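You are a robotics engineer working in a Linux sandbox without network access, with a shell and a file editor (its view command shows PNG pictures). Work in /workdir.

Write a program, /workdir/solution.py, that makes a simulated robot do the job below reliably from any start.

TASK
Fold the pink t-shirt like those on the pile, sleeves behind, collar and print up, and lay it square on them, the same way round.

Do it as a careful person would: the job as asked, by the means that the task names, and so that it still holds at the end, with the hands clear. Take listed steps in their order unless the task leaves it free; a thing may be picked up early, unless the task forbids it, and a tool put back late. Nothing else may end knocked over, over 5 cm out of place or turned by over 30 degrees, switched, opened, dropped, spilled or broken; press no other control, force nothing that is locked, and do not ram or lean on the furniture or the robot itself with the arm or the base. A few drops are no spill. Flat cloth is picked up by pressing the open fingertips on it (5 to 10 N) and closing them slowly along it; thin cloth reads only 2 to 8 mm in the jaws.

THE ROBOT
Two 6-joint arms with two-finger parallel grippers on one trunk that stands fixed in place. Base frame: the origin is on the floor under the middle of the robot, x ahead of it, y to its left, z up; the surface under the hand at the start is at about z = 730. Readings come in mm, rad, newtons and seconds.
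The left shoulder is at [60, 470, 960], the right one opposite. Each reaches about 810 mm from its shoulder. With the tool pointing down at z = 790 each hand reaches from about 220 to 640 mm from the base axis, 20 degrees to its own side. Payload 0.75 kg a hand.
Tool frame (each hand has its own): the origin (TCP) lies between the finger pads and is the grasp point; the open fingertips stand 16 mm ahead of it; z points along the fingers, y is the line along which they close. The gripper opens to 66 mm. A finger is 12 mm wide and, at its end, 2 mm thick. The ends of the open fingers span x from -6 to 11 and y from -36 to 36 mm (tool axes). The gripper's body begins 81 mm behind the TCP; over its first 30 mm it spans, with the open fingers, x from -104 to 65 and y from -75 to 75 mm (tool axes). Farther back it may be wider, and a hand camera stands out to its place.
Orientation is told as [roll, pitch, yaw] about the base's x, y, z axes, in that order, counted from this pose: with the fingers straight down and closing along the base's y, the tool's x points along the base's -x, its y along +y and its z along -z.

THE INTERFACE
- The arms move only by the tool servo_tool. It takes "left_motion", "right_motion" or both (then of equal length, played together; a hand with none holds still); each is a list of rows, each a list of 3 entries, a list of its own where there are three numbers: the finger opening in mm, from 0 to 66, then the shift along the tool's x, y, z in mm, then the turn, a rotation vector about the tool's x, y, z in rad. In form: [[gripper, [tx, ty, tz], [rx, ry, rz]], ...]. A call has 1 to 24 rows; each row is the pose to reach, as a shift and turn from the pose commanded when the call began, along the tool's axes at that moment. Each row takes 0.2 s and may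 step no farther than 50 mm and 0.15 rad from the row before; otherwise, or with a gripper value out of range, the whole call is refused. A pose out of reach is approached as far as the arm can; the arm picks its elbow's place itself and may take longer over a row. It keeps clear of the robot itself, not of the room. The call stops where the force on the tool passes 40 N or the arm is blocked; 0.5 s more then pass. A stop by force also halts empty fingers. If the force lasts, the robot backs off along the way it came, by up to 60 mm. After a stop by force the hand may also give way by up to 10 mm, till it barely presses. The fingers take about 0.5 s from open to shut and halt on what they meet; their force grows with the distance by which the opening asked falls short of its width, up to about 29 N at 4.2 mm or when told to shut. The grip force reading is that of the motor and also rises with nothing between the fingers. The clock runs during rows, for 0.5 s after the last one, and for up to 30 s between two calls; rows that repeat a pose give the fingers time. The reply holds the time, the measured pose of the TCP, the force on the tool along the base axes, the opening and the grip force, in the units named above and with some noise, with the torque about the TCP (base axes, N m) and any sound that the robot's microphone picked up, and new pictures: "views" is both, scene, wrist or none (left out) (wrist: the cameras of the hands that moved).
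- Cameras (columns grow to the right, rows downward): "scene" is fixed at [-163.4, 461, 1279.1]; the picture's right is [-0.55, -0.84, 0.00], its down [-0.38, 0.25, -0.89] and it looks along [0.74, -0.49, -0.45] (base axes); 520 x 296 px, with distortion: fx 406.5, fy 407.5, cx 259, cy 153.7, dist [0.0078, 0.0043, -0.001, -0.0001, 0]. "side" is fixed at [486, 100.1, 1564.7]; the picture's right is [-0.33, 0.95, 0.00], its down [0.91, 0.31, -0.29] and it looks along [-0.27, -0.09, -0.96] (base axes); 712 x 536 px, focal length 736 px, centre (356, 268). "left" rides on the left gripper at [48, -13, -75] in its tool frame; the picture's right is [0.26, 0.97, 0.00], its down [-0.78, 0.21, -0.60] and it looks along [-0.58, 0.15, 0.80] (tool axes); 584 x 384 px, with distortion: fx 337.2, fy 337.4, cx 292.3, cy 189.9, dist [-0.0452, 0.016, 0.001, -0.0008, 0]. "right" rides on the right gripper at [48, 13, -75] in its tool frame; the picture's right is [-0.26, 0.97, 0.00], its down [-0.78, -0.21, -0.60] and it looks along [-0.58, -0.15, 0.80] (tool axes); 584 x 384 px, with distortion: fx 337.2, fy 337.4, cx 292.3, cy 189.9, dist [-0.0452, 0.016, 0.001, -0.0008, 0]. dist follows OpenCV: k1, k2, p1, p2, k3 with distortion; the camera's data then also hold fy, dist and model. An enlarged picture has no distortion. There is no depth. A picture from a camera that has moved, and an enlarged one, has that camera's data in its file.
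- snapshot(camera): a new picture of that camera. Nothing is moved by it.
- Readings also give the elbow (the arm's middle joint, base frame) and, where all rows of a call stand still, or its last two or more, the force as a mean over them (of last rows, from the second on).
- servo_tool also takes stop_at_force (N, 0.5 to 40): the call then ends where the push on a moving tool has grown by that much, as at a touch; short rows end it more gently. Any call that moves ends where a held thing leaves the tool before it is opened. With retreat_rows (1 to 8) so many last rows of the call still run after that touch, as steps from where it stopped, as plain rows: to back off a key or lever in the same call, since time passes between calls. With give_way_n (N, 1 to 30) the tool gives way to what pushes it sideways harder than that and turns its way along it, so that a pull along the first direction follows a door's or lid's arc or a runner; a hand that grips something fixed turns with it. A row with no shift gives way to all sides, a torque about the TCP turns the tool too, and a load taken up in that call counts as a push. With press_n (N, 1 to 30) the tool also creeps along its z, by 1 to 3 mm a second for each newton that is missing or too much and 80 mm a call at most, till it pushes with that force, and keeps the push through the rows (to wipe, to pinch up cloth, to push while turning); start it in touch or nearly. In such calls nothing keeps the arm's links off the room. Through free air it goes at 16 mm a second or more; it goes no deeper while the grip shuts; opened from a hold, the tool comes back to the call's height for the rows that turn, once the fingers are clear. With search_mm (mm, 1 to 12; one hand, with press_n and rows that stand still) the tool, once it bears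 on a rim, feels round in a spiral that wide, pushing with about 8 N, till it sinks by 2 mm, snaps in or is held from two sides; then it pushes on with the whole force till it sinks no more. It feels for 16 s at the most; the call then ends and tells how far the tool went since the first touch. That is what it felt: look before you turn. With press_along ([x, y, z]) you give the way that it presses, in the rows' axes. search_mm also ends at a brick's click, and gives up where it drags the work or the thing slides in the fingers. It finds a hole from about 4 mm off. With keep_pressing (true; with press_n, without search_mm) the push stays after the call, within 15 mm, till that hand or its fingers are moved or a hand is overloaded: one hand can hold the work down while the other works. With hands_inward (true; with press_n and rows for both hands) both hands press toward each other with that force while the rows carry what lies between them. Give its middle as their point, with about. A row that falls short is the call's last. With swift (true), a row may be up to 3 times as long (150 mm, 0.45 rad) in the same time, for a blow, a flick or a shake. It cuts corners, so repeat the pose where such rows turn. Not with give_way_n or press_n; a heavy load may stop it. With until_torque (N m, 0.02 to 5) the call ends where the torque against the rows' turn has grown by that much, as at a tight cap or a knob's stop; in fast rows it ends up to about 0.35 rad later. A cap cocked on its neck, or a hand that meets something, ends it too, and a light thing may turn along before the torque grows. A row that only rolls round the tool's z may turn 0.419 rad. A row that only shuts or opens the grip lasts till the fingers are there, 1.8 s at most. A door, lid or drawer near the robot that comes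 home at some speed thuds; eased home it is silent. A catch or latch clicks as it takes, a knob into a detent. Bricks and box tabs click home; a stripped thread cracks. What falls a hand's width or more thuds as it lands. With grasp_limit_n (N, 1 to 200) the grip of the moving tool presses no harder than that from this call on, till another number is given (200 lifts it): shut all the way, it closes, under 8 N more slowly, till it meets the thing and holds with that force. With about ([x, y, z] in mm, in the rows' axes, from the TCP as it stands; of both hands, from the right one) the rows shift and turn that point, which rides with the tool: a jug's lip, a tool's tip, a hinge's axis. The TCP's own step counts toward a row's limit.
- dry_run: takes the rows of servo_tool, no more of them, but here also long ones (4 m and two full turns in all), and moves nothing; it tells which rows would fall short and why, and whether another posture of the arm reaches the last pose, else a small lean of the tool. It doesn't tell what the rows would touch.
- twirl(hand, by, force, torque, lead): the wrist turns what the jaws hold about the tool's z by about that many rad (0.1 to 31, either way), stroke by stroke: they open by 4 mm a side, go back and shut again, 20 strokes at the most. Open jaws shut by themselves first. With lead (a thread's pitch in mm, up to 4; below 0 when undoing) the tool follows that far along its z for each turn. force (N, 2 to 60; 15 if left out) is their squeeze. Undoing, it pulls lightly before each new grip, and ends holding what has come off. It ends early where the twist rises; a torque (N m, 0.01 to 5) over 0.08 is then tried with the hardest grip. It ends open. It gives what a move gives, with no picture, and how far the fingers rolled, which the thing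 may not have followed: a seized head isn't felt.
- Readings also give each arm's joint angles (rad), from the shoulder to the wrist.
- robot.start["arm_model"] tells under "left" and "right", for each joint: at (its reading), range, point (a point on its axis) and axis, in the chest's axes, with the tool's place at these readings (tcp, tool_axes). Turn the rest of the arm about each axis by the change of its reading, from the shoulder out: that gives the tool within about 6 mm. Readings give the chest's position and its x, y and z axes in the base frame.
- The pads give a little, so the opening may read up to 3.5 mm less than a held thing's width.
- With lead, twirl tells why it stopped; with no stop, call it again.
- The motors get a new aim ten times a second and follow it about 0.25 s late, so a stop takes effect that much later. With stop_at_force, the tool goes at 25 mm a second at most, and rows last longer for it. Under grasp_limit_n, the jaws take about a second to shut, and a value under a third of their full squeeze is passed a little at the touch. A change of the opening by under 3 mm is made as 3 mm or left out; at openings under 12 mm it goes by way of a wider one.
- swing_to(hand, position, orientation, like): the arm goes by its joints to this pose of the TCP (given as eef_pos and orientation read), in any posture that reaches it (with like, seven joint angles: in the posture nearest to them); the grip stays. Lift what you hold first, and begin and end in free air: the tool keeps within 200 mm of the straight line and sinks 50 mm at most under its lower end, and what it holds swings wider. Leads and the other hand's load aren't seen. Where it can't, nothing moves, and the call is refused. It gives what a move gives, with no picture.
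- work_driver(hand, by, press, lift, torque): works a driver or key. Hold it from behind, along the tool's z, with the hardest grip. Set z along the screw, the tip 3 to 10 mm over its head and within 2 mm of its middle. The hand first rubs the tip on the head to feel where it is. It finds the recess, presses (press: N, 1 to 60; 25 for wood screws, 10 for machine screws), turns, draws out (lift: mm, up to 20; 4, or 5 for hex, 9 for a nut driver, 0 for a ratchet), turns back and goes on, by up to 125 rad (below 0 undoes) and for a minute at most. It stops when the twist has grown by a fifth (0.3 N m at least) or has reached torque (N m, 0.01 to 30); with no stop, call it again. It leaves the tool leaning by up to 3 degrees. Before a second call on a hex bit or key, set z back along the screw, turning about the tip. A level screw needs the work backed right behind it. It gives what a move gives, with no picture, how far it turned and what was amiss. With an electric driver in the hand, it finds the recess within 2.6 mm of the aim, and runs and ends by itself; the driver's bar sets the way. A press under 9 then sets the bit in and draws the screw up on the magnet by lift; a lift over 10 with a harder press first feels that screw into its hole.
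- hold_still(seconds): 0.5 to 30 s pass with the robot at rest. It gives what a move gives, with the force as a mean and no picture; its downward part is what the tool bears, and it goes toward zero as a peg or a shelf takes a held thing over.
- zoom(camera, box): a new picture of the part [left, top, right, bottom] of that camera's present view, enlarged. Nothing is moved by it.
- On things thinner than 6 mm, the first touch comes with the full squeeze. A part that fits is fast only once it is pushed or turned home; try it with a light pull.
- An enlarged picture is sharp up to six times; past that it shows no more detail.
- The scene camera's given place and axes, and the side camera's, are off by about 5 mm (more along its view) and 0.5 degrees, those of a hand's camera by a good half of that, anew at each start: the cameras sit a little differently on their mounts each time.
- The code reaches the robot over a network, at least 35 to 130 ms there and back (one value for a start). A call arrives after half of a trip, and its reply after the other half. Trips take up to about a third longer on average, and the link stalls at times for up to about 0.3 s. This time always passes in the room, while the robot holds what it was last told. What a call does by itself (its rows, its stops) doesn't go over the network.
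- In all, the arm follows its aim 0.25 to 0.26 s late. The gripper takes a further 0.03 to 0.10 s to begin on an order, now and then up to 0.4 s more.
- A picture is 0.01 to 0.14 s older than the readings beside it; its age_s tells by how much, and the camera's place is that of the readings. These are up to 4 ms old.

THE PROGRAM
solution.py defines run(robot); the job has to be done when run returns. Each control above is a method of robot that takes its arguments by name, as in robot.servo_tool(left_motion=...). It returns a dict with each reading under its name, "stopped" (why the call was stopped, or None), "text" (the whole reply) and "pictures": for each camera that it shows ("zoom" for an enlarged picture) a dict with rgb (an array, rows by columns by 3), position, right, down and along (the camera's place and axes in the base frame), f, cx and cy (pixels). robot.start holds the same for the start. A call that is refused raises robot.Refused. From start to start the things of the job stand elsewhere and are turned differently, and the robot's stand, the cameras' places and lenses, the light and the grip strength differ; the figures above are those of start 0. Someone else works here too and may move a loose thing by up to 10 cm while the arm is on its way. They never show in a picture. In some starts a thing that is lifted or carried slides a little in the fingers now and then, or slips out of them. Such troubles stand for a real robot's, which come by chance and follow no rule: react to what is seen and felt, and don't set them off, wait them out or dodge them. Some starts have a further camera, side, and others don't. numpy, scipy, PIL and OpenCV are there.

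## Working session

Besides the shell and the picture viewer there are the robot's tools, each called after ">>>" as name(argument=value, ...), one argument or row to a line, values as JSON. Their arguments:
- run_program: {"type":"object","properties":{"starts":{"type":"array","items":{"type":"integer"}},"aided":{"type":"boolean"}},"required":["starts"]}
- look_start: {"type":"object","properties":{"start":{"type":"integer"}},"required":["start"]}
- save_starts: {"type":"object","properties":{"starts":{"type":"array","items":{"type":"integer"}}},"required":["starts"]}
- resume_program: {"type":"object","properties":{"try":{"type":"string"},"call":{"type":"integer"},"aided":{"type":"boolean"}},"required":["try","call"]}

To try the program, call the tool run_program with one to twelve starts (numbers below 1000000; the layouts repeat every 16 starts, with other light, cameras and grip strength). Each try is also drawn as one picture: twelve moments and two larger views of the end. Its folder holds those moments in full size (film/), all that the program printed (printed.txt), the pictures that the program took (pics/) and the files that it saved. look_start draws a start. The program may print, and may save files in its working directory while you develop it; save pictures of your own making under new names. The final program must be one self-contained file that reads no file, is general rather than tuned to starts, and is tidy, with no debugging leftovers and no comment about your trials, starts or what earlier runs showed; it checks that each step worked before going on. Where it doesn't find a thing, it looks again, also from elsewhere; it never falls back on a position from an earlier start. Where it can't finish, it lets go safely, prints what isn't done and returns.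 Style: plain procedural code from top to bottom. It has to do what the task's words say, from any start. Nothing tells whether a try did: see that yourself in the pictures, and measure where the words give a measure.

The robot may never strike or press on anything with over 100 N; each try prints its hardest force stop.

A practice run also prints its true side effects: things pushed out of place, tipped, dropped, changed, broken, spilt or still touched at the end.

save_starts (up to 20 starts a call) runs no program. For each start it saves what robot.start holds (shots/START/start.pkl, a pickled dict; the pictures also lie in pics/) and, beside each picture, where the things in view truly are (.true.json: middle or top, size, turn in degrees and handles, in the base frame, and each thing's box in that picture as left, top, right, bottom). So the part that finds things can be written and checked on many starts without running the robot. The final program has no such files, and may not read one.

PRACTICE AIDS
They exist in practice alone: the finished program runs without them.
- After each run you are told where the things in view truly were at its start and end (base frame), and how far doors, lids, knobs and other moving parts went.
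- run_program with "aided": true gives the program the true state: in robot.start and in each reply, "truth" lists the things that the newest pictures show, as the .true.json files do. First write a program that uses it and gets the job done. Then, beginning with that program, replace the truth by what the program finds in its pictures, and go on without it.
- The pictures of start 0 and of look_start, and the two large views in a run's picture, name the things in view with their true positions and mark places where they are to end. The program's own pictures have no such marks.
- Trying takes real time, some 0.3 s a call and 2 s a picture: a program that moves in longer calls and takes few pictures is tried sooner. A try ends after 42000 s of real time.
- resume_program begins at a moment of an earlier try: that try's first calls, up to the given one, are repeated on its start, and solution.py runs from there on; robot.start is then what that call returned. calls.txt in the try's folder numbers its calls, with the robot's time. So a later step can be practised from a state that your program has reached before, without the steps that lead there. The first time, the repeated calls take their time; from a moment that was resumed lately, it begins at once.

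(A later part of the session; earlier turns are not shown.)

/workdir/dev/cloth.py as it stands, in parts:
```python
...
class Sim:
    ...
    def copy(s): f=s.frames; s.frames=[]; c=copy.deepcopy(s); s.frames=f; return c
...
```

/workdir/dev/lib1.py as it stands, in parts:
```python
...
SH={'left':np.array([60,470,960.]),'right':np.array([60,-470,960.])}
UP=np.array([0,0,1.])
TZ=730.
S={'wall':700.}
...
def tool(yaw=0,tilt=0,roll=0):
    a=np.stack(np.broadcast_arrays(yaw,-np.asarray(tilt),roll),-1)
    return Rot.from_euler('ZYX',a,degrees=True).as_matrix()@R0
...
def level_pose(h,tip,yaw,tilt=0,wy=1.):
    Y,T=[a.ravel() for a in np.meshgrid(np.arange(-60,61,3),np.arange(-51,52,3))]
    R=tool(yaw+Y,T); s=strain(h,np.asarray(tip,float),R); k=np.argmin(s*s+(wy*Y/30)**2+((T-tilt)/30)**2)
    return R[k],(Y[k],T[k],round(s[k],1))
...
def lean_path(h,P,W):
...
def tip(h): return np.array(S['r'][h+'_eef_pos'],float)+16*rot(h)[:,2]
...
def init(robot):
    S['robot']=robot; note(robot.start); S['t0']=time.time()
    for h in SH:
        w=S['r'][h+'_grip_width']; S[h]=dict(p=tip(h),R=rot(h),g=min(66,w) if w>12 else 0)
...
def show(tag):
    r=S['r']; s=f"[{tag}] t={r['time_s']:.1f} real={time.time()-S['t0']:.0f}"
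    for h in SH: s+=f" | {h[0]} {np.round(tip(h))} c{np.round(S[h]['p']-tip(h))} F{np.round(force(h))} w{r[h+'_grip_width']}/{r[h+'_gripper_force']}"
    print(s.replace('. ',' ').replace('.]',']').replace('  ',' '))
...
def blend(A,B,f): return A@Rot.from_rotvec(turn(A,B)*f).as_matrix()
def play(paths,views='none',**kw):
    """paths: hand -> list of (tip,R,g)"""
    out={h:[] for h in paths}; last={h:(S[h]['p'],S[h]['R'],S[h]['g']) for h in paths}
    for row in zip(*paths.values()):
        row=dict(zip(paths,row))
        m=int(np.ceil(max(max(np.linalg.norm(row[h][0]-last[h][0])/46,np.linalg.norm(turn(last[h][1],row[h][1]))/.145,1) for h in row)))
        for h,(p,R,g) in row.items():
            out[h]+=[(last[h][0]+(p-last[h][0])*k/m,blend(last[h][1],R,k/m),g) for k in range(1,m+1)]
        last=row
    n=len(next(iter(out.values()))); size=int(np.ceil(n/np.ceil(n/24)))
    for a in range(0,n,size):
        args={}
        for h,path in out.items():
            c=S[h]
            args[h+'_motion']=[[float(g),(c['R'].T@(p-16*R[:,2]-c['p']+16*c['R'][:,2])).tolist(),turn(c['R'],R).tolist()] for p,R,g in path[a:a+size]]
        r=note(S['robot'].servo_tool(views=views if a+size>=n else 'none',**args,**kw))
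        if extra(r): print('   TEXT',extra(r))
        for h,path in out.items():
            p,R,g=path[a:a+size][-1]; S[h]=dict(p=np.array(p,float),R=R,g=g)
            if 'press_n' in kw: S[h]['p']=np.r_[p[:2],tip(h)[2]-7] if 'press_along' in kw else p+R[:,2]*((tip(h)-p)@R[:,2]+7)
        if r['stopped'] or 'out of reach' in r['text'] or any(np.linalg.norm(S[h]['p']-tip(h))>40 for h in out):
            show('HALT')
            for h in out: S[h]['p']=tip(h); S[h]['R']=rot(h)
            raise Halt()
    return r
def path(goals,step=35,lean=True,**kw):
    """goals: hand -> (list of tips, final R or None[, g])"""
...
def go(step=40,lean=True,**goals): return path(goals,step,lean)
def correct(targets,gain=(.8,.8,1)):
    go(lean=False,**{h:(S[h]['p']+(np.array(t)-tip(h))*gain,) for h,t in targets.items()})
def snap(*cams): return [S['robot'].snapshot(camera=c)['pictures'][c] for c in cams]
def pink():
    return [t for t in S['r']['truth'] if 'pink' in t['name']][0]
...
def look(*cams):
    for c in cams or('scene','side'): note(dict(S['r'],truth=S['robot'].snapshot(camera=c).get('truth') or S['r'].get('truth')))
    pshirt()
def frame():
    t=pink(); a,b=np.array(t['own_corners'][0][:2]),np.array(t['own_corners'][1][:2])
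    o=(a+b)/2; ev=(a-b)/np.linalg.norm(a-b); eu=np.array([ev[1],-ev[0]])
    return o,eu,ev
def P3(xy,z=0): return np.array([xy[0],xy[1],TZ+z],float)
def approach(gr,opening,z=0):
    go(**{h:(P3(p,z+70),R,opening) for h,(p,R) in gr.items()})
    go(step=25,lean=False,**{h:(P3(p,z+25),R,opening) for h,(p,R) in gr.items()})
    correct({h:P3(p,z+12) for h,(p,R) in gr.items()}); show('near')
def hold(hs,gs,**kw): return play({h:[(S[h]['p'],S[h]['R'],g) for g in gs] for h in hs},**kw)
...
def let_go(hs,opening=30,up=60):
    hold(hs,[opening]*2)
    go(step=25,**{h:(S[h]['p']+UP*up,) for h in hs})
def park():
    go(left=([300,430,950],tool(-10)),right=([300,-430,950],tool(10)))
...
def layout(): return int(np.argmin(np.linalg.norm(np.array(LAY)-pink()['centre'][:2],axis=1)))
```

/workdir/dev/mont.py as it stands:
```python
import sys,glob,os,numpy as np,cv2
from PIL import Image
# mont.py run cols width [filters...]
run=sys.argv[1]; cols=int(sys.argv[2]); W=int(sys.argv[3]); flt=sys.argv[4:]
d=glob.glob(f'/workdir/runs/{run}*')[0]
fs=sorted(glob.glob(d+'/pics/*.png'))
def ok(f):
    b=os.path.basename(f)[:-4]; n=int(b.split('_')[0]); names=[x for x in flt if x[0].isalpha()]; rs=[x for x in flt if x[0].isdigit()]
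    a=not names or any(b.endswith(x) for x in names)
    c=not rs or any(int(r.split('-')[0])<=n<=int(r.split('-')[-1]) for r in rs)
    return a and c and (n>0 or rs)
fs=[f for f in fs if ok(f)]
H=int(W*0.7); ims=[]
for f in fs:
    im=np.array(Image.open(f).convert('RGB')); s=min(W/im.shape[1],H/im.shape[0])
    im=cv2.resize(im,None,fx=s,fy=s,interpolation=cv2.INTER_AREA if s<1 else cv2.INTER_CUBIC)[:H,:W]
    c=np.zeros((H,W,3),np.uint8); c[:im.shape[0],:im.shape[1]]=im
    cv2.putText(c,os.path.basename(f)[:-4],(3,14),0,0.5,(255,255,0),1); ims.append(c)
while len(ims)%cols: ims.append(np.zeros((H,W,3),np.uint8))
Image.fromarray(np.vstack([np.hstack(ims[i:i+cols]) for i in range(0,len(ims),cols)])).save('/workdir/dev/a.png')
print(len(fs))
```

```bash
cd /workdir; for s in 14 3 2 6; do echo == $s; grep -v TRUE runs/008_start$s/printed.txt | cut -c1-200; done; python3 dev/mont.py 008_start14 4 400 left right
```

```text
== 14
variant (40, 7, [0])
[near] t=3.6 real=7 | l [474 93 743] c[-1 6 -7] F[0 0 1] w40.0/0.0 | r [ 313 -158 742] c[-3 -4 -5] F[0 0 2] w40.0/0.1
[pressed] t=5.2 real=47 | l [474 93 732] c[-1 6 -7] F[-6 4 9] w40.0/0.0 | r [ 314 -157 734] c[-4 -4 -7] F[-3 -4 16] w40.0/0.6
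[shut] t=10.8 real=263 | l [476 91 732] c[-3 9 -7] F[-5 2 9] w3.5/32.0 | r [ 315 -156 734] c[-5 -5 -7] F[-1 -1 9] w4.7/9.8
[lifted] t=11.8 real=295 | l [469 97 764] c[ 5 3 16] F[ 7 -8 -4] w3.5/32.2 | r [ 310 -162 776] c[-0 1 6] F[ 1 3 -4] w4.5/9.0
[near] t=20.3 real=391 | l [334 78 743] c[-6 3 -1] F[ 0 -1 1] w40.6/0.1 | r [ 477 -173 742] c[ 1 -3 -1] F[-5 -4 1] w39.6/0.1
[pressed] t=21.9 real=429 | l [334 77 732] c[-6 3 -7] F[-2 4 10] w40.4/0.0 | r [ 480 -171 735] c[-2 -5 -7] F[-5 -4 9] w39.6/0.9
[shut] t=27.5 real=617 | l [335 76 732] c[-7 4 -7] F[-1 2 10] w4.8/9.6 | r [ 482 -170 734] c[-4 -6 -7] F[-5 -4 9] w3.6/11.5
[lifted] t=28.5 real=640 | l [330 83 770] c[-1 -3 11] F[ 1 -2 -3] w4.7/9.0 | r [ 476 -175 766] c[ 2 -1 15] F[ 5 3 -3] w3.6/11.2
== 3
variant (32, 7, [0])
[near] t=3.9 real=8 | l [442 139 743] c[-1 5 -6] F[ 0 -2 1] w31.9/0.0 | r [ 295 -118 742] c[-6 -5 -6] F[1 1 2] w31.9/0.1
[pressed] t=5.5 real=36 | l [444 139 732] c[-3 5 -7] F[-2 2 10] w31.9/0.1 | r [ 295 -118 732] c[-6 -6 -7] F[-2 -4 13] w32.2/0.3
[shut] t=11.1 real=249 | l [445 137 732] c[-4 7 -7] F[-1 -1 10] w4.9/8.6 | r [ 296 -117 732] c[-6 -7 -7] F[-1 -2 9] w4.6/8.7
[lifted] t=12.1 real=288 | l [437 144 767] c[ 4 0 13] F[ 2 -4 -3] w4.6/7.9 | r [ 292 -123 774] c[-2 -0 6] F[ 2 4 -2] w4.6/8.3
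[near] t=20.3 real=372 | l [304 119 742] c[-6 1 -2] F[0 0 2] w31.6/0.1 | r [ 451 -129 743] c[-3 -6 -5] F[-0 2 2] w31.6/0.2
[pressed] t=21.9 real=400 | l [304 118 733] c[-6 1 -7] F[-2 4 15] w31.6/0.0 | r [ 452 -128 732] c[-3 -7 -7] F[-2 -2 10] w31.6/0.0
[shut] t=27.4 real=584 | l [304 117 733] c[-6 2 -7] F[0 2 9] w5.2/6.2 | r [ 454 -128 732] c[-5 -7 -7] F[-2 -2 9] w4.9/7.3
[lifted] t=28.4 real=609 | l [300 124 772] c[-2 -5 9] F[ 1 -0 -3] w4.9/5.1 | r [ 447 -133 767] c[ 1 -2 14] F[ 6 5 -3] w4.6/6.0
== 2
variant (40, 7, [33, 26, 20, 14, 0])
[near] t=3.8 real=5 | l [463 93 743] c[-1 6 -5] F[ 0 -2 1] w40.0/0.1 | r [ 318 -165 742] c[-6 -1 -7] F[2 1 3] w40.0/0.0
[pressed] t=5.3 real=33 | l [463 94 731] c[-0 5 -7] F[-3 2 9] w40.2/0.3 | r [ 318 -164 732] c[-7 -2 -7] F[-2 -2 15] w40.2/0.5
[shut] t=12.4 real=331 | l [465 92 730] c[-2 7 -7] F[-3 3 9] w3.0/4.1 | r [ 319 -162 732] c[-7 -4 -7] F[ 0 -0 9] w5.0/3.8
[lifted] t=13.9 real=367 | l [458 98 764] c[ 5 1 14] F[ 2 -4 -3] w1.9/30.9 | r [ 313 -169 776] c[-2 2 4] F[ 3 3 -3] w4.6/3.6
[near] t=22.4 real=426 | l [328 67 741] c[-8 3 -1] F[ 0 -1 2] w40.0/0.0 | r [ 477 -179 742] c[-1 -5 -4] F[0 1 2] w39.5/0.3
[pressed] t=23.9 real=452 | l [328 66 731] c[-8 4 -7] F[-3 4 11] w39.8/0.1 | r [ 477 -180 732] c[-1 -4 -7] F[-4 -3 11] w39.7/0.6
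[shut] t=30.9 real=644 | l [329 64 731] c[-8 5 -7] F[-2 4 8] w5.0/4.8 | r [ 479 -179 733] c[-4 -5 -7] F[-4 -1 9] w4.2/6.7
[lifted] t=31.9 real=666 | l [324 71 767] c[-4 -2 12] F[ 2 -3 -3] w4.5/3.0 | r [ 474 -183 767] c[ 2 -1 13] F[ 6 6 -3] w3.8/6.1
== 6
variant (50, 7, [40, 30, 20, 0])
[near] t=3.9 real=7 | l [481 246 743] c[-6 -1 -6] F[ 1 -1 2] w50.2/0.1 | r [341 -19 742] c[ 1 -6 -7] F[0 1 2] w50.2/0.1
[pressed] t=5.5 real=39 | l [481 246 733] c[-7 -1 -7] F[-3 2 11] w49.8/0.1 | r [341 -18 733] c[ 1 -7 -7] F[-4 -5 10] w49.8/0.1
[shut] t=12.3 real=269 | l [481 241 733] c[-6 4 -7] F[-2 0 9] w3.4/29.8 | r [343 -16 732] c[-1 -9 -7] F[1 2 9] w4.2/6.7
[lifted] t=13.2 real=297 | l [472 244 768] c[ 2 1 12] F[ 2 -2 -3] w3.4/28.7 | r [338 -23 767] c[ 4 -2 13] F[ 4 7 -4] w3.8/7.1
[near] t=21.7 real=369 | l [350 215 742] c[-7 -0 -3] F[ 1 -1 2] w50.2/0.0 | r [499 -30 742] c[ 5 -3 6] F[-9 -8 2] w49.8/0.1
[pressed] t=23.3 real=401 | l [351 215 733] c[-8 -0 -7] F[-2 3 19] w50.2/0.5 | r [504 -26 736] c[ 1 -3 -8] F[-7 -6 7] w49.8/0.3
[shut] t=30.1 real=589 | l [351 213 732] c[-7 2 -7] F[ 1 -0 10] w4.2/9.7 | r [508 -23 736] c[-4 -6 -8] F[-12 -11  8] w3.0/9.4
[lifted] t=31.0 real=621 | l [345 219 775] c[-1 -4 6] F[ 2 -0 -4] w3.8/9.7 | r [503 -30 759] c[ 2 1 24] F[ 8 7 -3] w3.0/9.0
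12
```

View /workdir/dev/a.png

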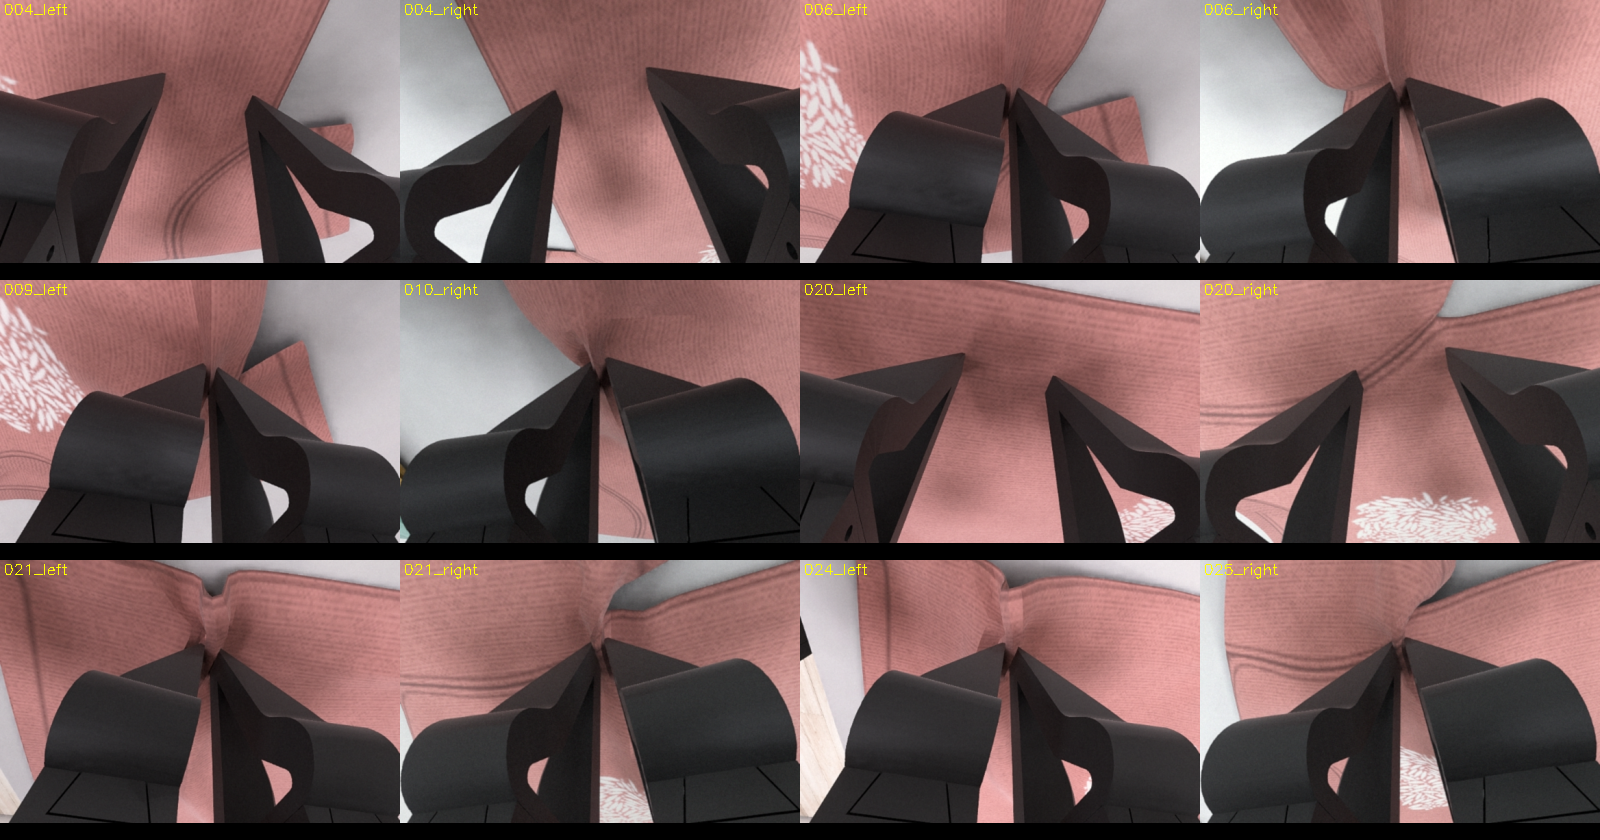

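```bash
cd /workdir; for s in 15 13 1 5 4; do echo == $s; grep -v -e TRUE -e near runs/008_start$s/printed.txt | cut -c1-200; done; cat dev/e2.py; cat runs/003_start2/printed.txt | cut -c1-220 | head -30; cat runs/003_start2/calls.txt
```

```text
== 15
variant (26, 7, [22, 18, 14, 10, 6, 0])
[pressed] t=5.4 real=28 | l [466 177 731] c[-2 6 -7] F[-3 2 9] w25.9/0.0 | r [331 -86 731] c[-4 -1 -7] F[-3 -4 9] w26.1/0.2
[shut] t=7.8 real=105 | l [467 175 731] c[-3 8 -7] F[-4 2 9] w2.3/27.5 | r [332 -82 731] c[-5 -5 -7] F[ 0 -1 9] w3.5/28.6
[lifted] t=9.0 real=155 | l [461 179 767] c[ 3 3 12] F[ 6 -5 -3] w2.1/28.6 | r [328 -88 769] c[-1 1 10] F[ 3 4 -2] w3.5/28.2
[pressed] t=19.3 real=280 | l [330 154 731] c[-7 3 -7] F[-2 3 12] w25.9/0.0 | r [489 -84 731] c[ 1 -7 -7] F[-6 -4 9] w26.4/0.1
[shut] t=26.5 real=516 | l [331 153 731] c[-8 5 -7] F[-0 2 9] w5.5/4.8 | r [492 -84 731] c[-2 -7 -7] F[-6 -5 8] w3.5/3.1
   TEXT ['stopped in row 2 (right hand): the held thing left the tool; the commanded pose is now the measured one']
[HALT] t=28.4 real=565 | l [325 160 773] c[-2 -2 6] F[-1 1 0] w5.3/4.6 | r [483 -92 761] c[ 7 1 19] F[-7 -6 0] w0.0/21.9
Traceback (most recent call last):
  File "solution.py", line 138, in run
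    go(**{h:(S[h]['p']+UP*55,) for h in SH}); show('lifted'); snap('left','right'); look('side')
    ~~^^^^^^^^^^^^^^^^^^^^^^^^^^^^^^^^^^^^^^
  File "solution.py", line 95, in go
    def go(step=40,lean=True,**goals): return path(goals,step,lean)
                                              ~~~~^^^^^^^^^^^^^^^^^
  File "solution.py", line 94, in path
    return play(out,**kw)
  File "solution.py", line 80, in play
    raise Halt()
<run_path>.Halt
== 13
variant (32, 7, [28, 24, 20, 16, 12, 0])
[pressed] t=5.5 real=49 | l [548 13 734] c[-0 6 -8] F[-8 7 7] w31.9/0.1 | r [ 349 -206 734] c[-9 -2 -7] F[-1 -2 14] w31.5/0.1
   TEXT ['left hand out of reach, approached as far as the arm can: row 3 (row 3: joint 2 at its end (1 is at the shoulder); short by 0.0 mm and 0.0 rad)']
[HALT] t=8.0 real=123 | l [551  9 734] c[ -3 10 -10] F[ 3 -5 9] w19.0/0.0 | r [ 348 -205 734] c[-8 -3 -7] F[ 0 -0 8] w18.1/0.2
Traceback (most recent call last):
  File "solution.py", line 137, in run
    hold(gr,gs,press_n=pr,views='wrist'); show('shut')
    ~~~~^^^^^^^^^^^^^^^^^^^^^^^^^^^^^^^^
  File "solution.py", line 116, in hold
    def hold(hs,gs,**kw): return play({h:[(S[h]['p'],S[h]['R'],g) for g in gs] for h in hs},**kw)
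                                 ~~~~^^^^^^^^^^^^^^^^^^^^^^^^^^^^^^^^^^^^^^^^^^^^^^^^^^^^^^^^^^^^
  File "solution.py", line 80, in play
    raise Halt()
<run_path>.Halt
== 1
variant (32, 7, [26, 20, 14, 0])
[pressed] t=5.7 real=35 | l [480 272 732] c[-6 -0 -7] F[-2 3 12] w32.0/0.2 | r [337 10 729] c[ 0 -4 -7] F[-1 -1 3] w32.0/0.0
[shut] t=12.7 real=296 | l [480 271 732] c[-7 1 -7] F[-2 2 9] w5.0/5.3 | r [339 12 728] c[-2 -7 -7] F[-1 -2 9] w0.0/21.3
[lifted] t=13.7 real=328 | l [473 274 769] c[ 1 -2 11] F[ 4 -1 -3] w5.0/5.1 | r [335  6 759] c[ 2 -0 16] F[ 4 7 -2] w0.0/21.4
[pressed] t=24.3 real=436 | l [343 269 732] c[-7 -0 -7] F[-3 4 20] w32.0/1.2 | r [494 25 730] c[-1 -1 -8] F[-10 -9  6] w31.8/0.1
   TEXT ['right hand out of reach, approached as far as the arm can: row 2 (row 2: joint 2 at its end (1 is at the shoulder); short by 0.0 mm and 0.0 rad)']
[HALT] t=26.1 real=492 | l [343 269 732] c[-6 0 -7] F[-1 2 8] w19.8/0.1 | r [495 26 730] c[-2 -2 -8] F[-8 -9 7] w20.0/0.1
Traceback (most recent call last):
  File "solution.py", line 137, in run
    hold(gr,gs,press_n=pr,views='wrist'); show('shut')
    ~~~~^^^^^^^^^^^^^^^^^^^^^^^^^^^^^^^^
  File "solution.py", line 116, in hold
    def hold(hs,gs,**kw): return play({h:[(S[h]['p'],S[h]['R'],g) for g in gs] for h in hs},**kw)
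                                 ~~~~^^^^^^^^^^^^^^^^^^^^^^^^^^^^^^^^^^^^^^^^^^^^^^^^^^^^^^^^^^^^
  File "solution.py", line 80, in play
    raise Halt()
<run_path>.Halt
== 5
variant (32, 4, [26, 20, 14, 0])
[pressed] t=5.7 real=36 | l [540 32 734] c[ 1 7 -8] F[-9 9 6] w31.9/0.1 | r [ 347 -194 732] c[-6 1 -7] F[ 0 -1 2] w31.9/0.0
[shut] t=12.6 real=322 | l [542 30 734] c[-1 8 -8] F[-2 -0 7] w4.2/9.4 | r [ 348 -192 731] c[-7 -1 -7] F[0 0 6] w3.4/4.4
[lifted] t=14.1 real=373 | l [538 35 763] c[ 3 4 17] F[ 10 -11 -3] w4.2/9.4 | r [ 342 -197 775] c[-2 4 5] F[ 2 1 -3] w2.2/33.0
[pressed] t=24.8 real=511 | l [411 45 734] c[-8 1 -7] F[-3 4 9] w32.2/0.1 | r [ 511 -225 732] c[-6 -4 -7] F[-2 -1 8] w31.9/0.2
[shut] t=41.3 real=861 | l [411 45 733] c[-8 2 -7] F[ 1 -1 6] w3.9/7.3 | r [ 511 -227 731] c[-6 -3 -7] F[-2 -1 6] w3.1/33.2
[lifted] t=42.3 real=875 | l [405 52 768] c[-2 -5 13] F[ 2 -4 -3] w3.4/5.3 | r [ 506 -229 771] c[-1 -0 8] F[ 8 3 -2] w3.1/33.2
== 4
variant (32, 10, [26, 20, 14, 0])
[pressed] t=6.0 real=55 | l [447 230 732] c[-4 7 -7] F[-5 2 16] w32.2/0.7 | r [299 -25 733] c[-5 -5 -7] F[-2 -6 15] w32.3/0.5
[shut] t=12.7 real=328 | l [450 230 731] c[-7 7 -7] F[-1 -0 12] w0.0/24.3 | r [300 -23 733] c[-6 -7 -7] F[-1 -4 12] w4.7/7.9
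   TEXT ['stopped in row 2 (left hand): the held thing left the tool; the commanded pose is now the measured one']
[HALT] t=14.3 real=376 | l [440 237 767] c[ 4 0 12] F[-1 1 -0] w0.0/24.4 | r [297 -30 767] c[-3 1 14] F[ 0 -0 1] w4.6/6.8
Traceback (most recent call last):
  File "solution.py", line 138, in run
    go(**{h:(S[h]['p']+UP*55,) for h in SH}); show('lifted'); snap('left','right'); look('side')
    ~~^^^^^^^^^^^^^^^^^^^^^^^^^^^^^^^^^^^^^^
  File "solution.py", line 95, in go
    def go(step=40,lean=True,**goals): return path(goals,step,lean)
                                              ~~~~^^^^^^^^^^^^^^^^^
  File "solution.py", line 94, in path
    return play(out,**kw)
  File "solution.py", line 80, in play
    raise Halt()
<run_path>.Halt
def run(robot):
    init(robot); o,eu,ev=frame_from_truth()
    F=o+412*eu+95*ev; N=o+22*eu+95*ev
    pinch({'left':(F,tool(-12,42)),'right':(N,tool(0,0))})
    L=np.linalg.norm(tips('left')[:2]-tips('right')[:2]); print('L',L)
    c=(F+N)/2
    def line(c,a,h,tl,tr,yl=0):
        d=np.array([np.cos(np.radians(a)),np.sin(np.radians(a))])*195
        return dict(left=G([*(c+d),TZ+h],tool(a+yl,tl)),right=G([*(c-d),TZ+h],tool(a,tr)))
    via([line(c,0,100,42,0,-12)],step=25); resync('left','right'); show('lift100'); snap('scene','side')
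    via([line(np.array([440,40]),30,230,25,5,-5),line(np.array([500,0]),60,340,10,10),line(np.array([560,0]),90,370,0,10)],step=35); show('hang'); snap('scene','side'); pshirt()
    via([line(np.array([440,0]),90,220,0,10)],step=30); show('half'); snap('scene','side'); pshirt()
    via([line(np.array([330,0]),90,110,0,10)],step=30); show('half'); snap('scene','side'); pshirt()
    via([line(np.array([240,0]),90,25,0,10),line(np.array([225,0]),90,10,0,10)],step=30); show('down')
    move(n=3,left=(None,None,30),right=(None,None,30))
    via([line(np.array([225,0]),90,70,0,10),dict(left=([300,420,950],tool(45)),right=([300,-420,950],tool(45)))]); show('away')
    snap('scene','side'); pshirt()
[{'name': 'stencilled pink t-shirt', 'centre': [446.0, -35.0, 732.0], 'corners': [[213.0, 130.0, 732.0], [216.0, -203.0, 732.0], [563.0, -286.0, 733.0], [559.0, 218.0, 733.0]], 'top_z': 738.0, 'own_corners': [[213.0, 130
[above] t=1.8 real=2 stop=None
    left [328.  328.4 949.5] cmd [330. 330. 950.] ori [-0.004, 0.003, 0.0] F [ 4.3 -2.3  0.3] w 65.9 0.0
    right [ 330.9 -133.5  800.3] cmd [ 330. -130.  800.] ori [-0.005, 0.004, 0.003] F [-2.8 -4.3  1.6] w 36.0 0.1
[near] t=3.2 real=4 stop=None
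    left [327.7 328.8 949.1] cmd [330. 330. 950.] ori [-0.004, 0.003, -0.002] F [ 4.2 -3.   0.9] w 65.9 0.0
    right [ 333.6 -130.5  768.8] cmd [ 330. -130.  765.] ori [0.002, -0.003, 0.002] F [-1.2 -0.7  1.9] w 36.0 0.0
[pressed] t=5.7 real=22 stop=None
    left [327.5 329.  949. ] cmd [330. 330. 950.] ori [-0.004, 0.003, -0.002] F [ 4.7 -2.3 -0.2] w 65.9 0.0
    right [ 334.2 -129.3  748. ] cmd [ 334.2 -129.3  748. ] ori [0.007, -0.009, 0.002] F [-3.2 -5.7 13.1] w 36.2 0.3
time_s: 5.7
left_eef_pos: [327.5, 329.0, 949.0]
left_orientation: [-0.004, 0.003, -0.002]
left_ft_force: [4.7, -2.3, -0.2]
left_mean force: [3.95, -2.94, 0.24]
left_moment: [0.01, 0.02, 0.04]
left_grip_width: 65.9
left_gripper_force: 0.0
left_joint angles: [0.482, -0.11, 0.0, 2.079, 0.005, 1.176, 0.478]
left_elbow: [83.1, 458.2, 1265.1]
right_eef_pos: [334.2, -129.3, 748.0]
right_orientation: [0.007, -0.009, 0.002]
right_ft_force: [-3.2, -5.7, 13.1]
right_mean force: [-1.42, -2.65, 5.55]
right_moment: [-0.23, 0.15, 0.07]
right_grip_width: 36.2
right_gripper_force: 0.3
right_joint angles: [0.894, 0.644, 0.0, 1.733, -0.002, 0.754, 0.892]
right_elbow: [203.1, -293.0, 1163.9]
right joints allow a turn about the tool's z of: [2.094, -3.84]
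1 1.8 s servo_tool
2 3.2 s servo_tool
3 5.7 s servo_tool
4 5.8 s zoom
5 5.9 s snapshot
6 9.1 s servo_tool
7 9.1 s zoom
8 9.2 s snapshot
9 10.6 s servo_tool
10 10.6 s zoom
11 10.7 s snapshot
12 12.4 s servo_tool
13 12.5 s snapshot
14 12.6 s snapshot
15 12.7 s snapshot
16 14.6 s servo_tool
17 16.0 s servo_tool
18 18.0 s servo_tool
19 18.0 s snapshot
20 18.1 s snapshot
```

```bash
cd /workdir/dev; python3 - <<'E'
s=open('lib1.py').read()
s=s.replace("tip(h)[2]-7]","tip(h)[2]-13]").replace("(tip(h)-p)@R[:,2]+7)","(tip(h)-p)@R[:,2]+13)")
s+='''
def leaned(R,d,deg):
    """fingers lean by deg so that the tips point toward horizontal direction d"""
    d=np.array([d[0],d[1],0.]); return Rot.from_rotvec(np.cross(d/np.linalg.norm(d),UP)*np.radians(deg)).as_matrix()@R
def heading(d): return np.degrees(np.arctan2(d[1],d[0]))
def unit(d): return np.asarray(d,float)/np.linalg.norm(d)
def pinch2(gr,op=40,press=6,shift=None,mode=0,z=0):
    approach(gr,op,z)
    hold(gr,[op]*4,press_n=press)
    sh={h:(np.r_[shift[h],0]*op/2 if shift else .6*S[h]['R'][:,0]) for h in gr}
    gs=list(np.arange(op-5,9,-5.))
    if mode: gs+=[5,0,0]
    kw=dict(grasp_limit_n=25) if mode==2 else {}
    play({h:[(S[h]['p']+sh[h]*(i+1)/len(gs),S[h]['R'],g) for i,g in enumerate(gs)] for h in gr},press_n=press,**kw); show('closing')
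    play({h:[(S[h]['p']+UP*z_,S[h]['R'],0) for z_ in(4,9,15,22)] for h in gr}); show('shut')
'''
open('lib1.py','w').write(s)
E
cat > e6.py <<'E'
def rotate90(xc):
    o,eu,ev=frame(); yaw=heading(eu); at=lambda u,v:o+u*eu+v*ev
    A,B=at(270,130),at(100,-45)
    approach({'left':(A,level_pose('left',P3(A,-15),yaw-45)[0]),'right':(B,level_pose('right',P3(B,-15),yaw-20)[0])},24)
    hold(SH,[24]*3,press_n=5)
    c0=at(225,0); c1=np.array([xc,10.]); n=14; rows={'left':[],'right':[]}
    for k in range(1,n+1):
        Q=Rot.from_euler('z',(93-yaw)*k/n,degrees=True).as_matrix()
        for h,p in(('left',A),('right',B)):
            rows[h].append((S[h]['p']+np.r_[c0+(c1-c0)*k/n+Q[:2,:2]@(p-c0)-p,0],Q@S[h]['R'],24))
    play(rows,press_n=5)
    go(**{h:(S[h]['p']+UP*80,) for h in SH}); look('side')
def flipfold(mode,va=94):
    o,eu,ev=frame(); yaw=heading(eu); at=lambda u,v:o+u*eu+v*ev
    F,N=at(400,-va),at(20,-va)
    pinch2({'left':(F,level_pose('left',P3(F,-15),yaw,-10)[0]),'right':(N,level_pose('right',P3(N,-15),yaw,10)[0])},mode=mode)
    def line(x,z): return dict(left=[x,10+175,TZ+z],right=[x,10-205,TZ+z])
    def along(*w,R={}):
        go(step=35,**{h:([line(*q)[h] for q in w],R.get(h)) for h in SH})
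    along((520,120),(560,270),(600,350)); show('hang'); snap('scene')
    along((570,290),(450,180),(330,70),(280,25),R={'left':tool(90,-10),'right':tool(90,10)}); snap('scene')
    correct(line(272,8)); show('down'); snap('left','right')
    let_go(SH); look()
def overfold(mode,va=94):
    t=pink(); a,b=np.array(t['own_corners'][0][:2]),np.array(t['own_corners'][3][:2])
    ang=np.radians(heading(b-a)+heading((347,85.5))); eu=np.array([np.cos(ang),np.sin(ang)]); ev=np.array([eu[1],-eu[0]])
    o=(a+b)/2-173.5*eu-209*ev; at=lambda u,v:o+u*eu+v*ev; yaw=heading(eu)
    G={'left':(328,228),'right':(18,144)}
    pinch2({h:(at(*g),level_pose(h,P3(at(*g),-15),yaw,0,wy=2)[0]) for h,g in G.items()},shift={h:-ev for h in G},mode=mode)
    n=10; rows={}
    for h,(u,w) in G.items():
        r=w-20-va; ph=np.linspace(0,np.pi,n+1)[1:]
        P=np.array([P3(at(u,va+r*np.cos(p)),12+(r*.8+10)*np.sin(p)+8*p/np.pi) for p in ph])
        W=np.array([blend(S[h]['R'],leaned(tool(yaw),ev,25),f) for f in ph/np.pi])
        rows[h]=list(zip(P,lean_path(h,P,W),[0]*n))
    play(rows); correct({h:rows[h][-1][0]-UP*5 for h in G}); show('over'); snap('left','right','side')
    hold(SH,[24]*2); go(step=25,**{h:(S[h]['p']-S[h]['R'][:,2]*60,) for h in SH})
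    go(left=([330,150,900],tool(0,-10)),right=([330,-150,900],tool(0,-10))); snap('left','right')
    park(); look()
def run(robot):
    init(robot); S['wall']=pink()['neck'][0]+50; L=layout(); mode={2:0,3:1,4:2,14:1,0:0,15:2}[L]; print('mode',mode)
    rotate90(min(pink()['centre'][0]-20,440)); flipfold(mode); overfold(mode)
E
cat > fake.py <<'E'
"""kinematic stand-in for the robot: checks row limits and prints strains"""
import sys,json,pickle,numpy as np
from scipy.spatial.transform import Rotation as Rot
R0=np.diag([-1.,1,-1])
class Fake:
    class Refused(Exception): pass
    def __init__(s,i,truths=None):
        s.start=pickle.load(open(f'/workdir/shots/{i}/start.pkl','rb')); s.t=0
        s.truth=json.load(open(f'/workdir/shots/{i}/pics/000_side.true.json'))['things']; s.start['truth']=s.truth; s.truths=truths or []
        s.c={h:[np.array(s.start[h+'_eef_pos'],float),Rot.from_euler('xyz',s.start[h+'_orientation']).as_matrix()@R0,66] for h in('left','right')}
    def reply(s):
        r=dict(time_s=s.t,stopped=None,text='',truth=s.truth,pictures={c:None for c in('left','right','side','scene')})
        for h,(p,R,g) in s.c.items():
            p=p.copy(); p[2]=max(p[2],732-16*R[2,2])
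            r.update({h+'_eef_pos':p,h+'_orientation':Rot.from_matrix(R@R0).as_euler('xyz'),h+'_grip_width':max(g,3),h+'_gripper_force':20,h+'_ft_force':[0,0,0]})
        return r
    def servo_tool(s,views=None,**k):
        for h in s.c:
            rows=k.get(h+'_motion')
            if not rows: continue
            assert len(rows)<=24
            a,b=np.zeros(3),Rot.identity()
            for g,t,w in rows:
                assert np.linalg.norm(t-a)<=50.01 and (b.inv()*Rot.from_rotvec(w)).magnitude()<=.1501,(t,a,w); a,b=np.array(t),Rot.from_rotvec(w)
            p,R,_=s.c[h]; s.c[h]=[p+R@a,R@b.as_matrix(),g]; n=len(rows)
            if 'press_n' in k: p,R,g=s.c[h]; p+=R[:,2]*((732-p[2]-16*R[2,2])/R[2,2]+13)
        s.t+=.2*n+.5; return s.reply()
    def snapshot(s,camera):
        if camera=='side' and s.truths: s.truth=s.truths.pop(0) or s.truth
        return s.reply()
def mk(o,ang,flip=1):
    a=np.radians(ang); eu=np.array([np.cos(a),np.sin(a)]); ev=flip*np.array([-eu[1],eu[0]]); at=lambda u,v:[*(o+u*eu+v*ev),732]
    return [dict(name='pink',centre=at(220,0),neck=at(434,0),own_corners=[at(0,166.5),at(0,-166.5),at(347,-252),at(347,252)],top_z=740,lies_open=1)]
E
cat lib1.py e6.py > ../solution.py
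python3 - <<'E'
import sys; sys.path.insert(0,'/workdir')
from fake import *; import solution as s
for i in (2,3,4,14,0,15):
    print('==',i); f=Fake(i,[mk(np.array([430,-215]),90),mk(np.array([350,-215]),90,-1)]); s.show=lambda t:None; s.pshirt=lambda:None; s.run(f); print(f.t)
E
```

```text
== 2
mode 0
   TEXT ['']
   TEXT ['']
   TEXT ['']
   TEXT ['']
   TEXT ['']
   TEXT ['']
   TEXT ['']
   TEXT ['']
   TEXT ['']
   TEXT ['']
   TEXT ['']
   TEXT ['']
   TEXT ['']
   TEXT ['']
   TEXT ['']
   TEXT ['']
   TEXT ['']
   TEXT ['']
   TEXT ['']
   TEXT ['']
   TEXT ['']
   TEXT ['']
   TEXT ['']
   TEXT ['']
   TEXT ['']
   TEXT ['']
   TEXT ['']
   TEXT ['']
   TEXT ['']
44.9
== 3
mode 1
   TEXT ['']
   TEXT ['']
   TEXT ['']
   TEXT ['']
   TEXT ['']
   TEXT ['']
   TEXT ['']
   TEXT ['']
   TEXT ['']
   TEXT ['']
   TEXT ['']
   TEXT ['']
   TEXT ['']
   TEXT ['']
   TEXT ['']
   TEXT ['']
   TEXT ['']
   TEXT ['']
   TEXT ['']
   TEXT ['']
   TEXT ['']
   TEXT ['']
   TEXT ['']
   TEXT ['']
   TEXT ['']
   TEXT ['']
   TEXT ['']
   TEXT ['']
   TEXT ['']
46.49999999999999
== 4
mode 2
   TEXT ['']
   TEXT ['']
   TEXT ['']
   TEXT ['']
   TEXT ['']
   TEXT ['']
   TEXT ['']
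   TEXT ['']
   TEXT ['']
   TEXT ['']
   TEXT ['']
   TEXT ['']
   TEXT ['']
   TEXT ['']
   TEXT ['']
   TEXT ['']
   TEXT ['']
   TEXT ['']
   TEXT ['']
   TEXT ['']
   TEXT ['']
   TEXT ['']
   TEXT ['']
   TEXT ['']
   TEXT ['']
   TEXT ['']
   TEXT ['']
   TEXT ['']
   TEXT ['']
46.699999999999996
== 14
mode 1
   TEXT ['']
   TEXT ['']
   TEXT ['']
   TEXT ['']
   TEXT ['']
   TEXT ['']
   TEXT ['']
   TEXT ['']
   TEXT ['']
   TEXT ['']
   TEXT ['']
   TEXT ['']
   TEXT ['']
   TEXT ['']
   TEXT ['']
   TEXT ['']
   TEXT ['']
   TEXT ['']
   TEXT ['']
   TEXT ['']
   TEXT ['']
   TEXT ['']
   TEXT ['']
   TEXT ['']
   TEXT ['']
   TEXT ['']
   TEXT ['']
   TEXT ['']
   TEXT ['']
46.099999999999994
== 0
mode 0
   TEXT ['']
   TEXT ['']
   TEXT ['']
   TEXT ['']
   TEXT ['']
   TEXT ['']
   TEXT ['']
   TEXT ['']
   TEXT ['']
   TEXT ['']
   TEXT ['']
   TEXT ['']
   TEXT ['']
   TEXT ['']
   TEXT ['']
   TEXT ['']
   TEXT ['']
   TEXT ['']
   TEXT ['']
   TEXT ['']
   TEXT ['']
   TEXT ['']
   TEXT ['']
   TEXT ['']
   TEXT ['']
   TEXT ['']
   TEXT ['']
   TEXT ['']
   TEXT ['']
45.300000000000004
== 15
mode 2
   TEXT ['']
   TEXT ['']
   TEXT ['']
   TEXT ['']
   TEXT ['']
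   TEXT ['']
   TEXT ['']
   TEXT ['']
   TEXT ['']
   TEXT ['']
   TEXT ['']
   TEXT ['']
   TEXT ['']
   TEXT ['']
   TEXT ['']
   TEXT ['']
   TEXT ['']
   TEXT ['']
   TEXT ['']
   TEXT ['']
   TEXT ['']
   TEXT ['']
   TEXT ['']
   TEXT ['']
   TEXT ['']
   TEXT ['']
   TEXT ['']
   TEXT ['']
   TEXT ['']
46.3
```

```bash
cd /workdir/dev; sed -i "s/text=''/text='time_s'/" fake.py
```

```text
(no output)
```

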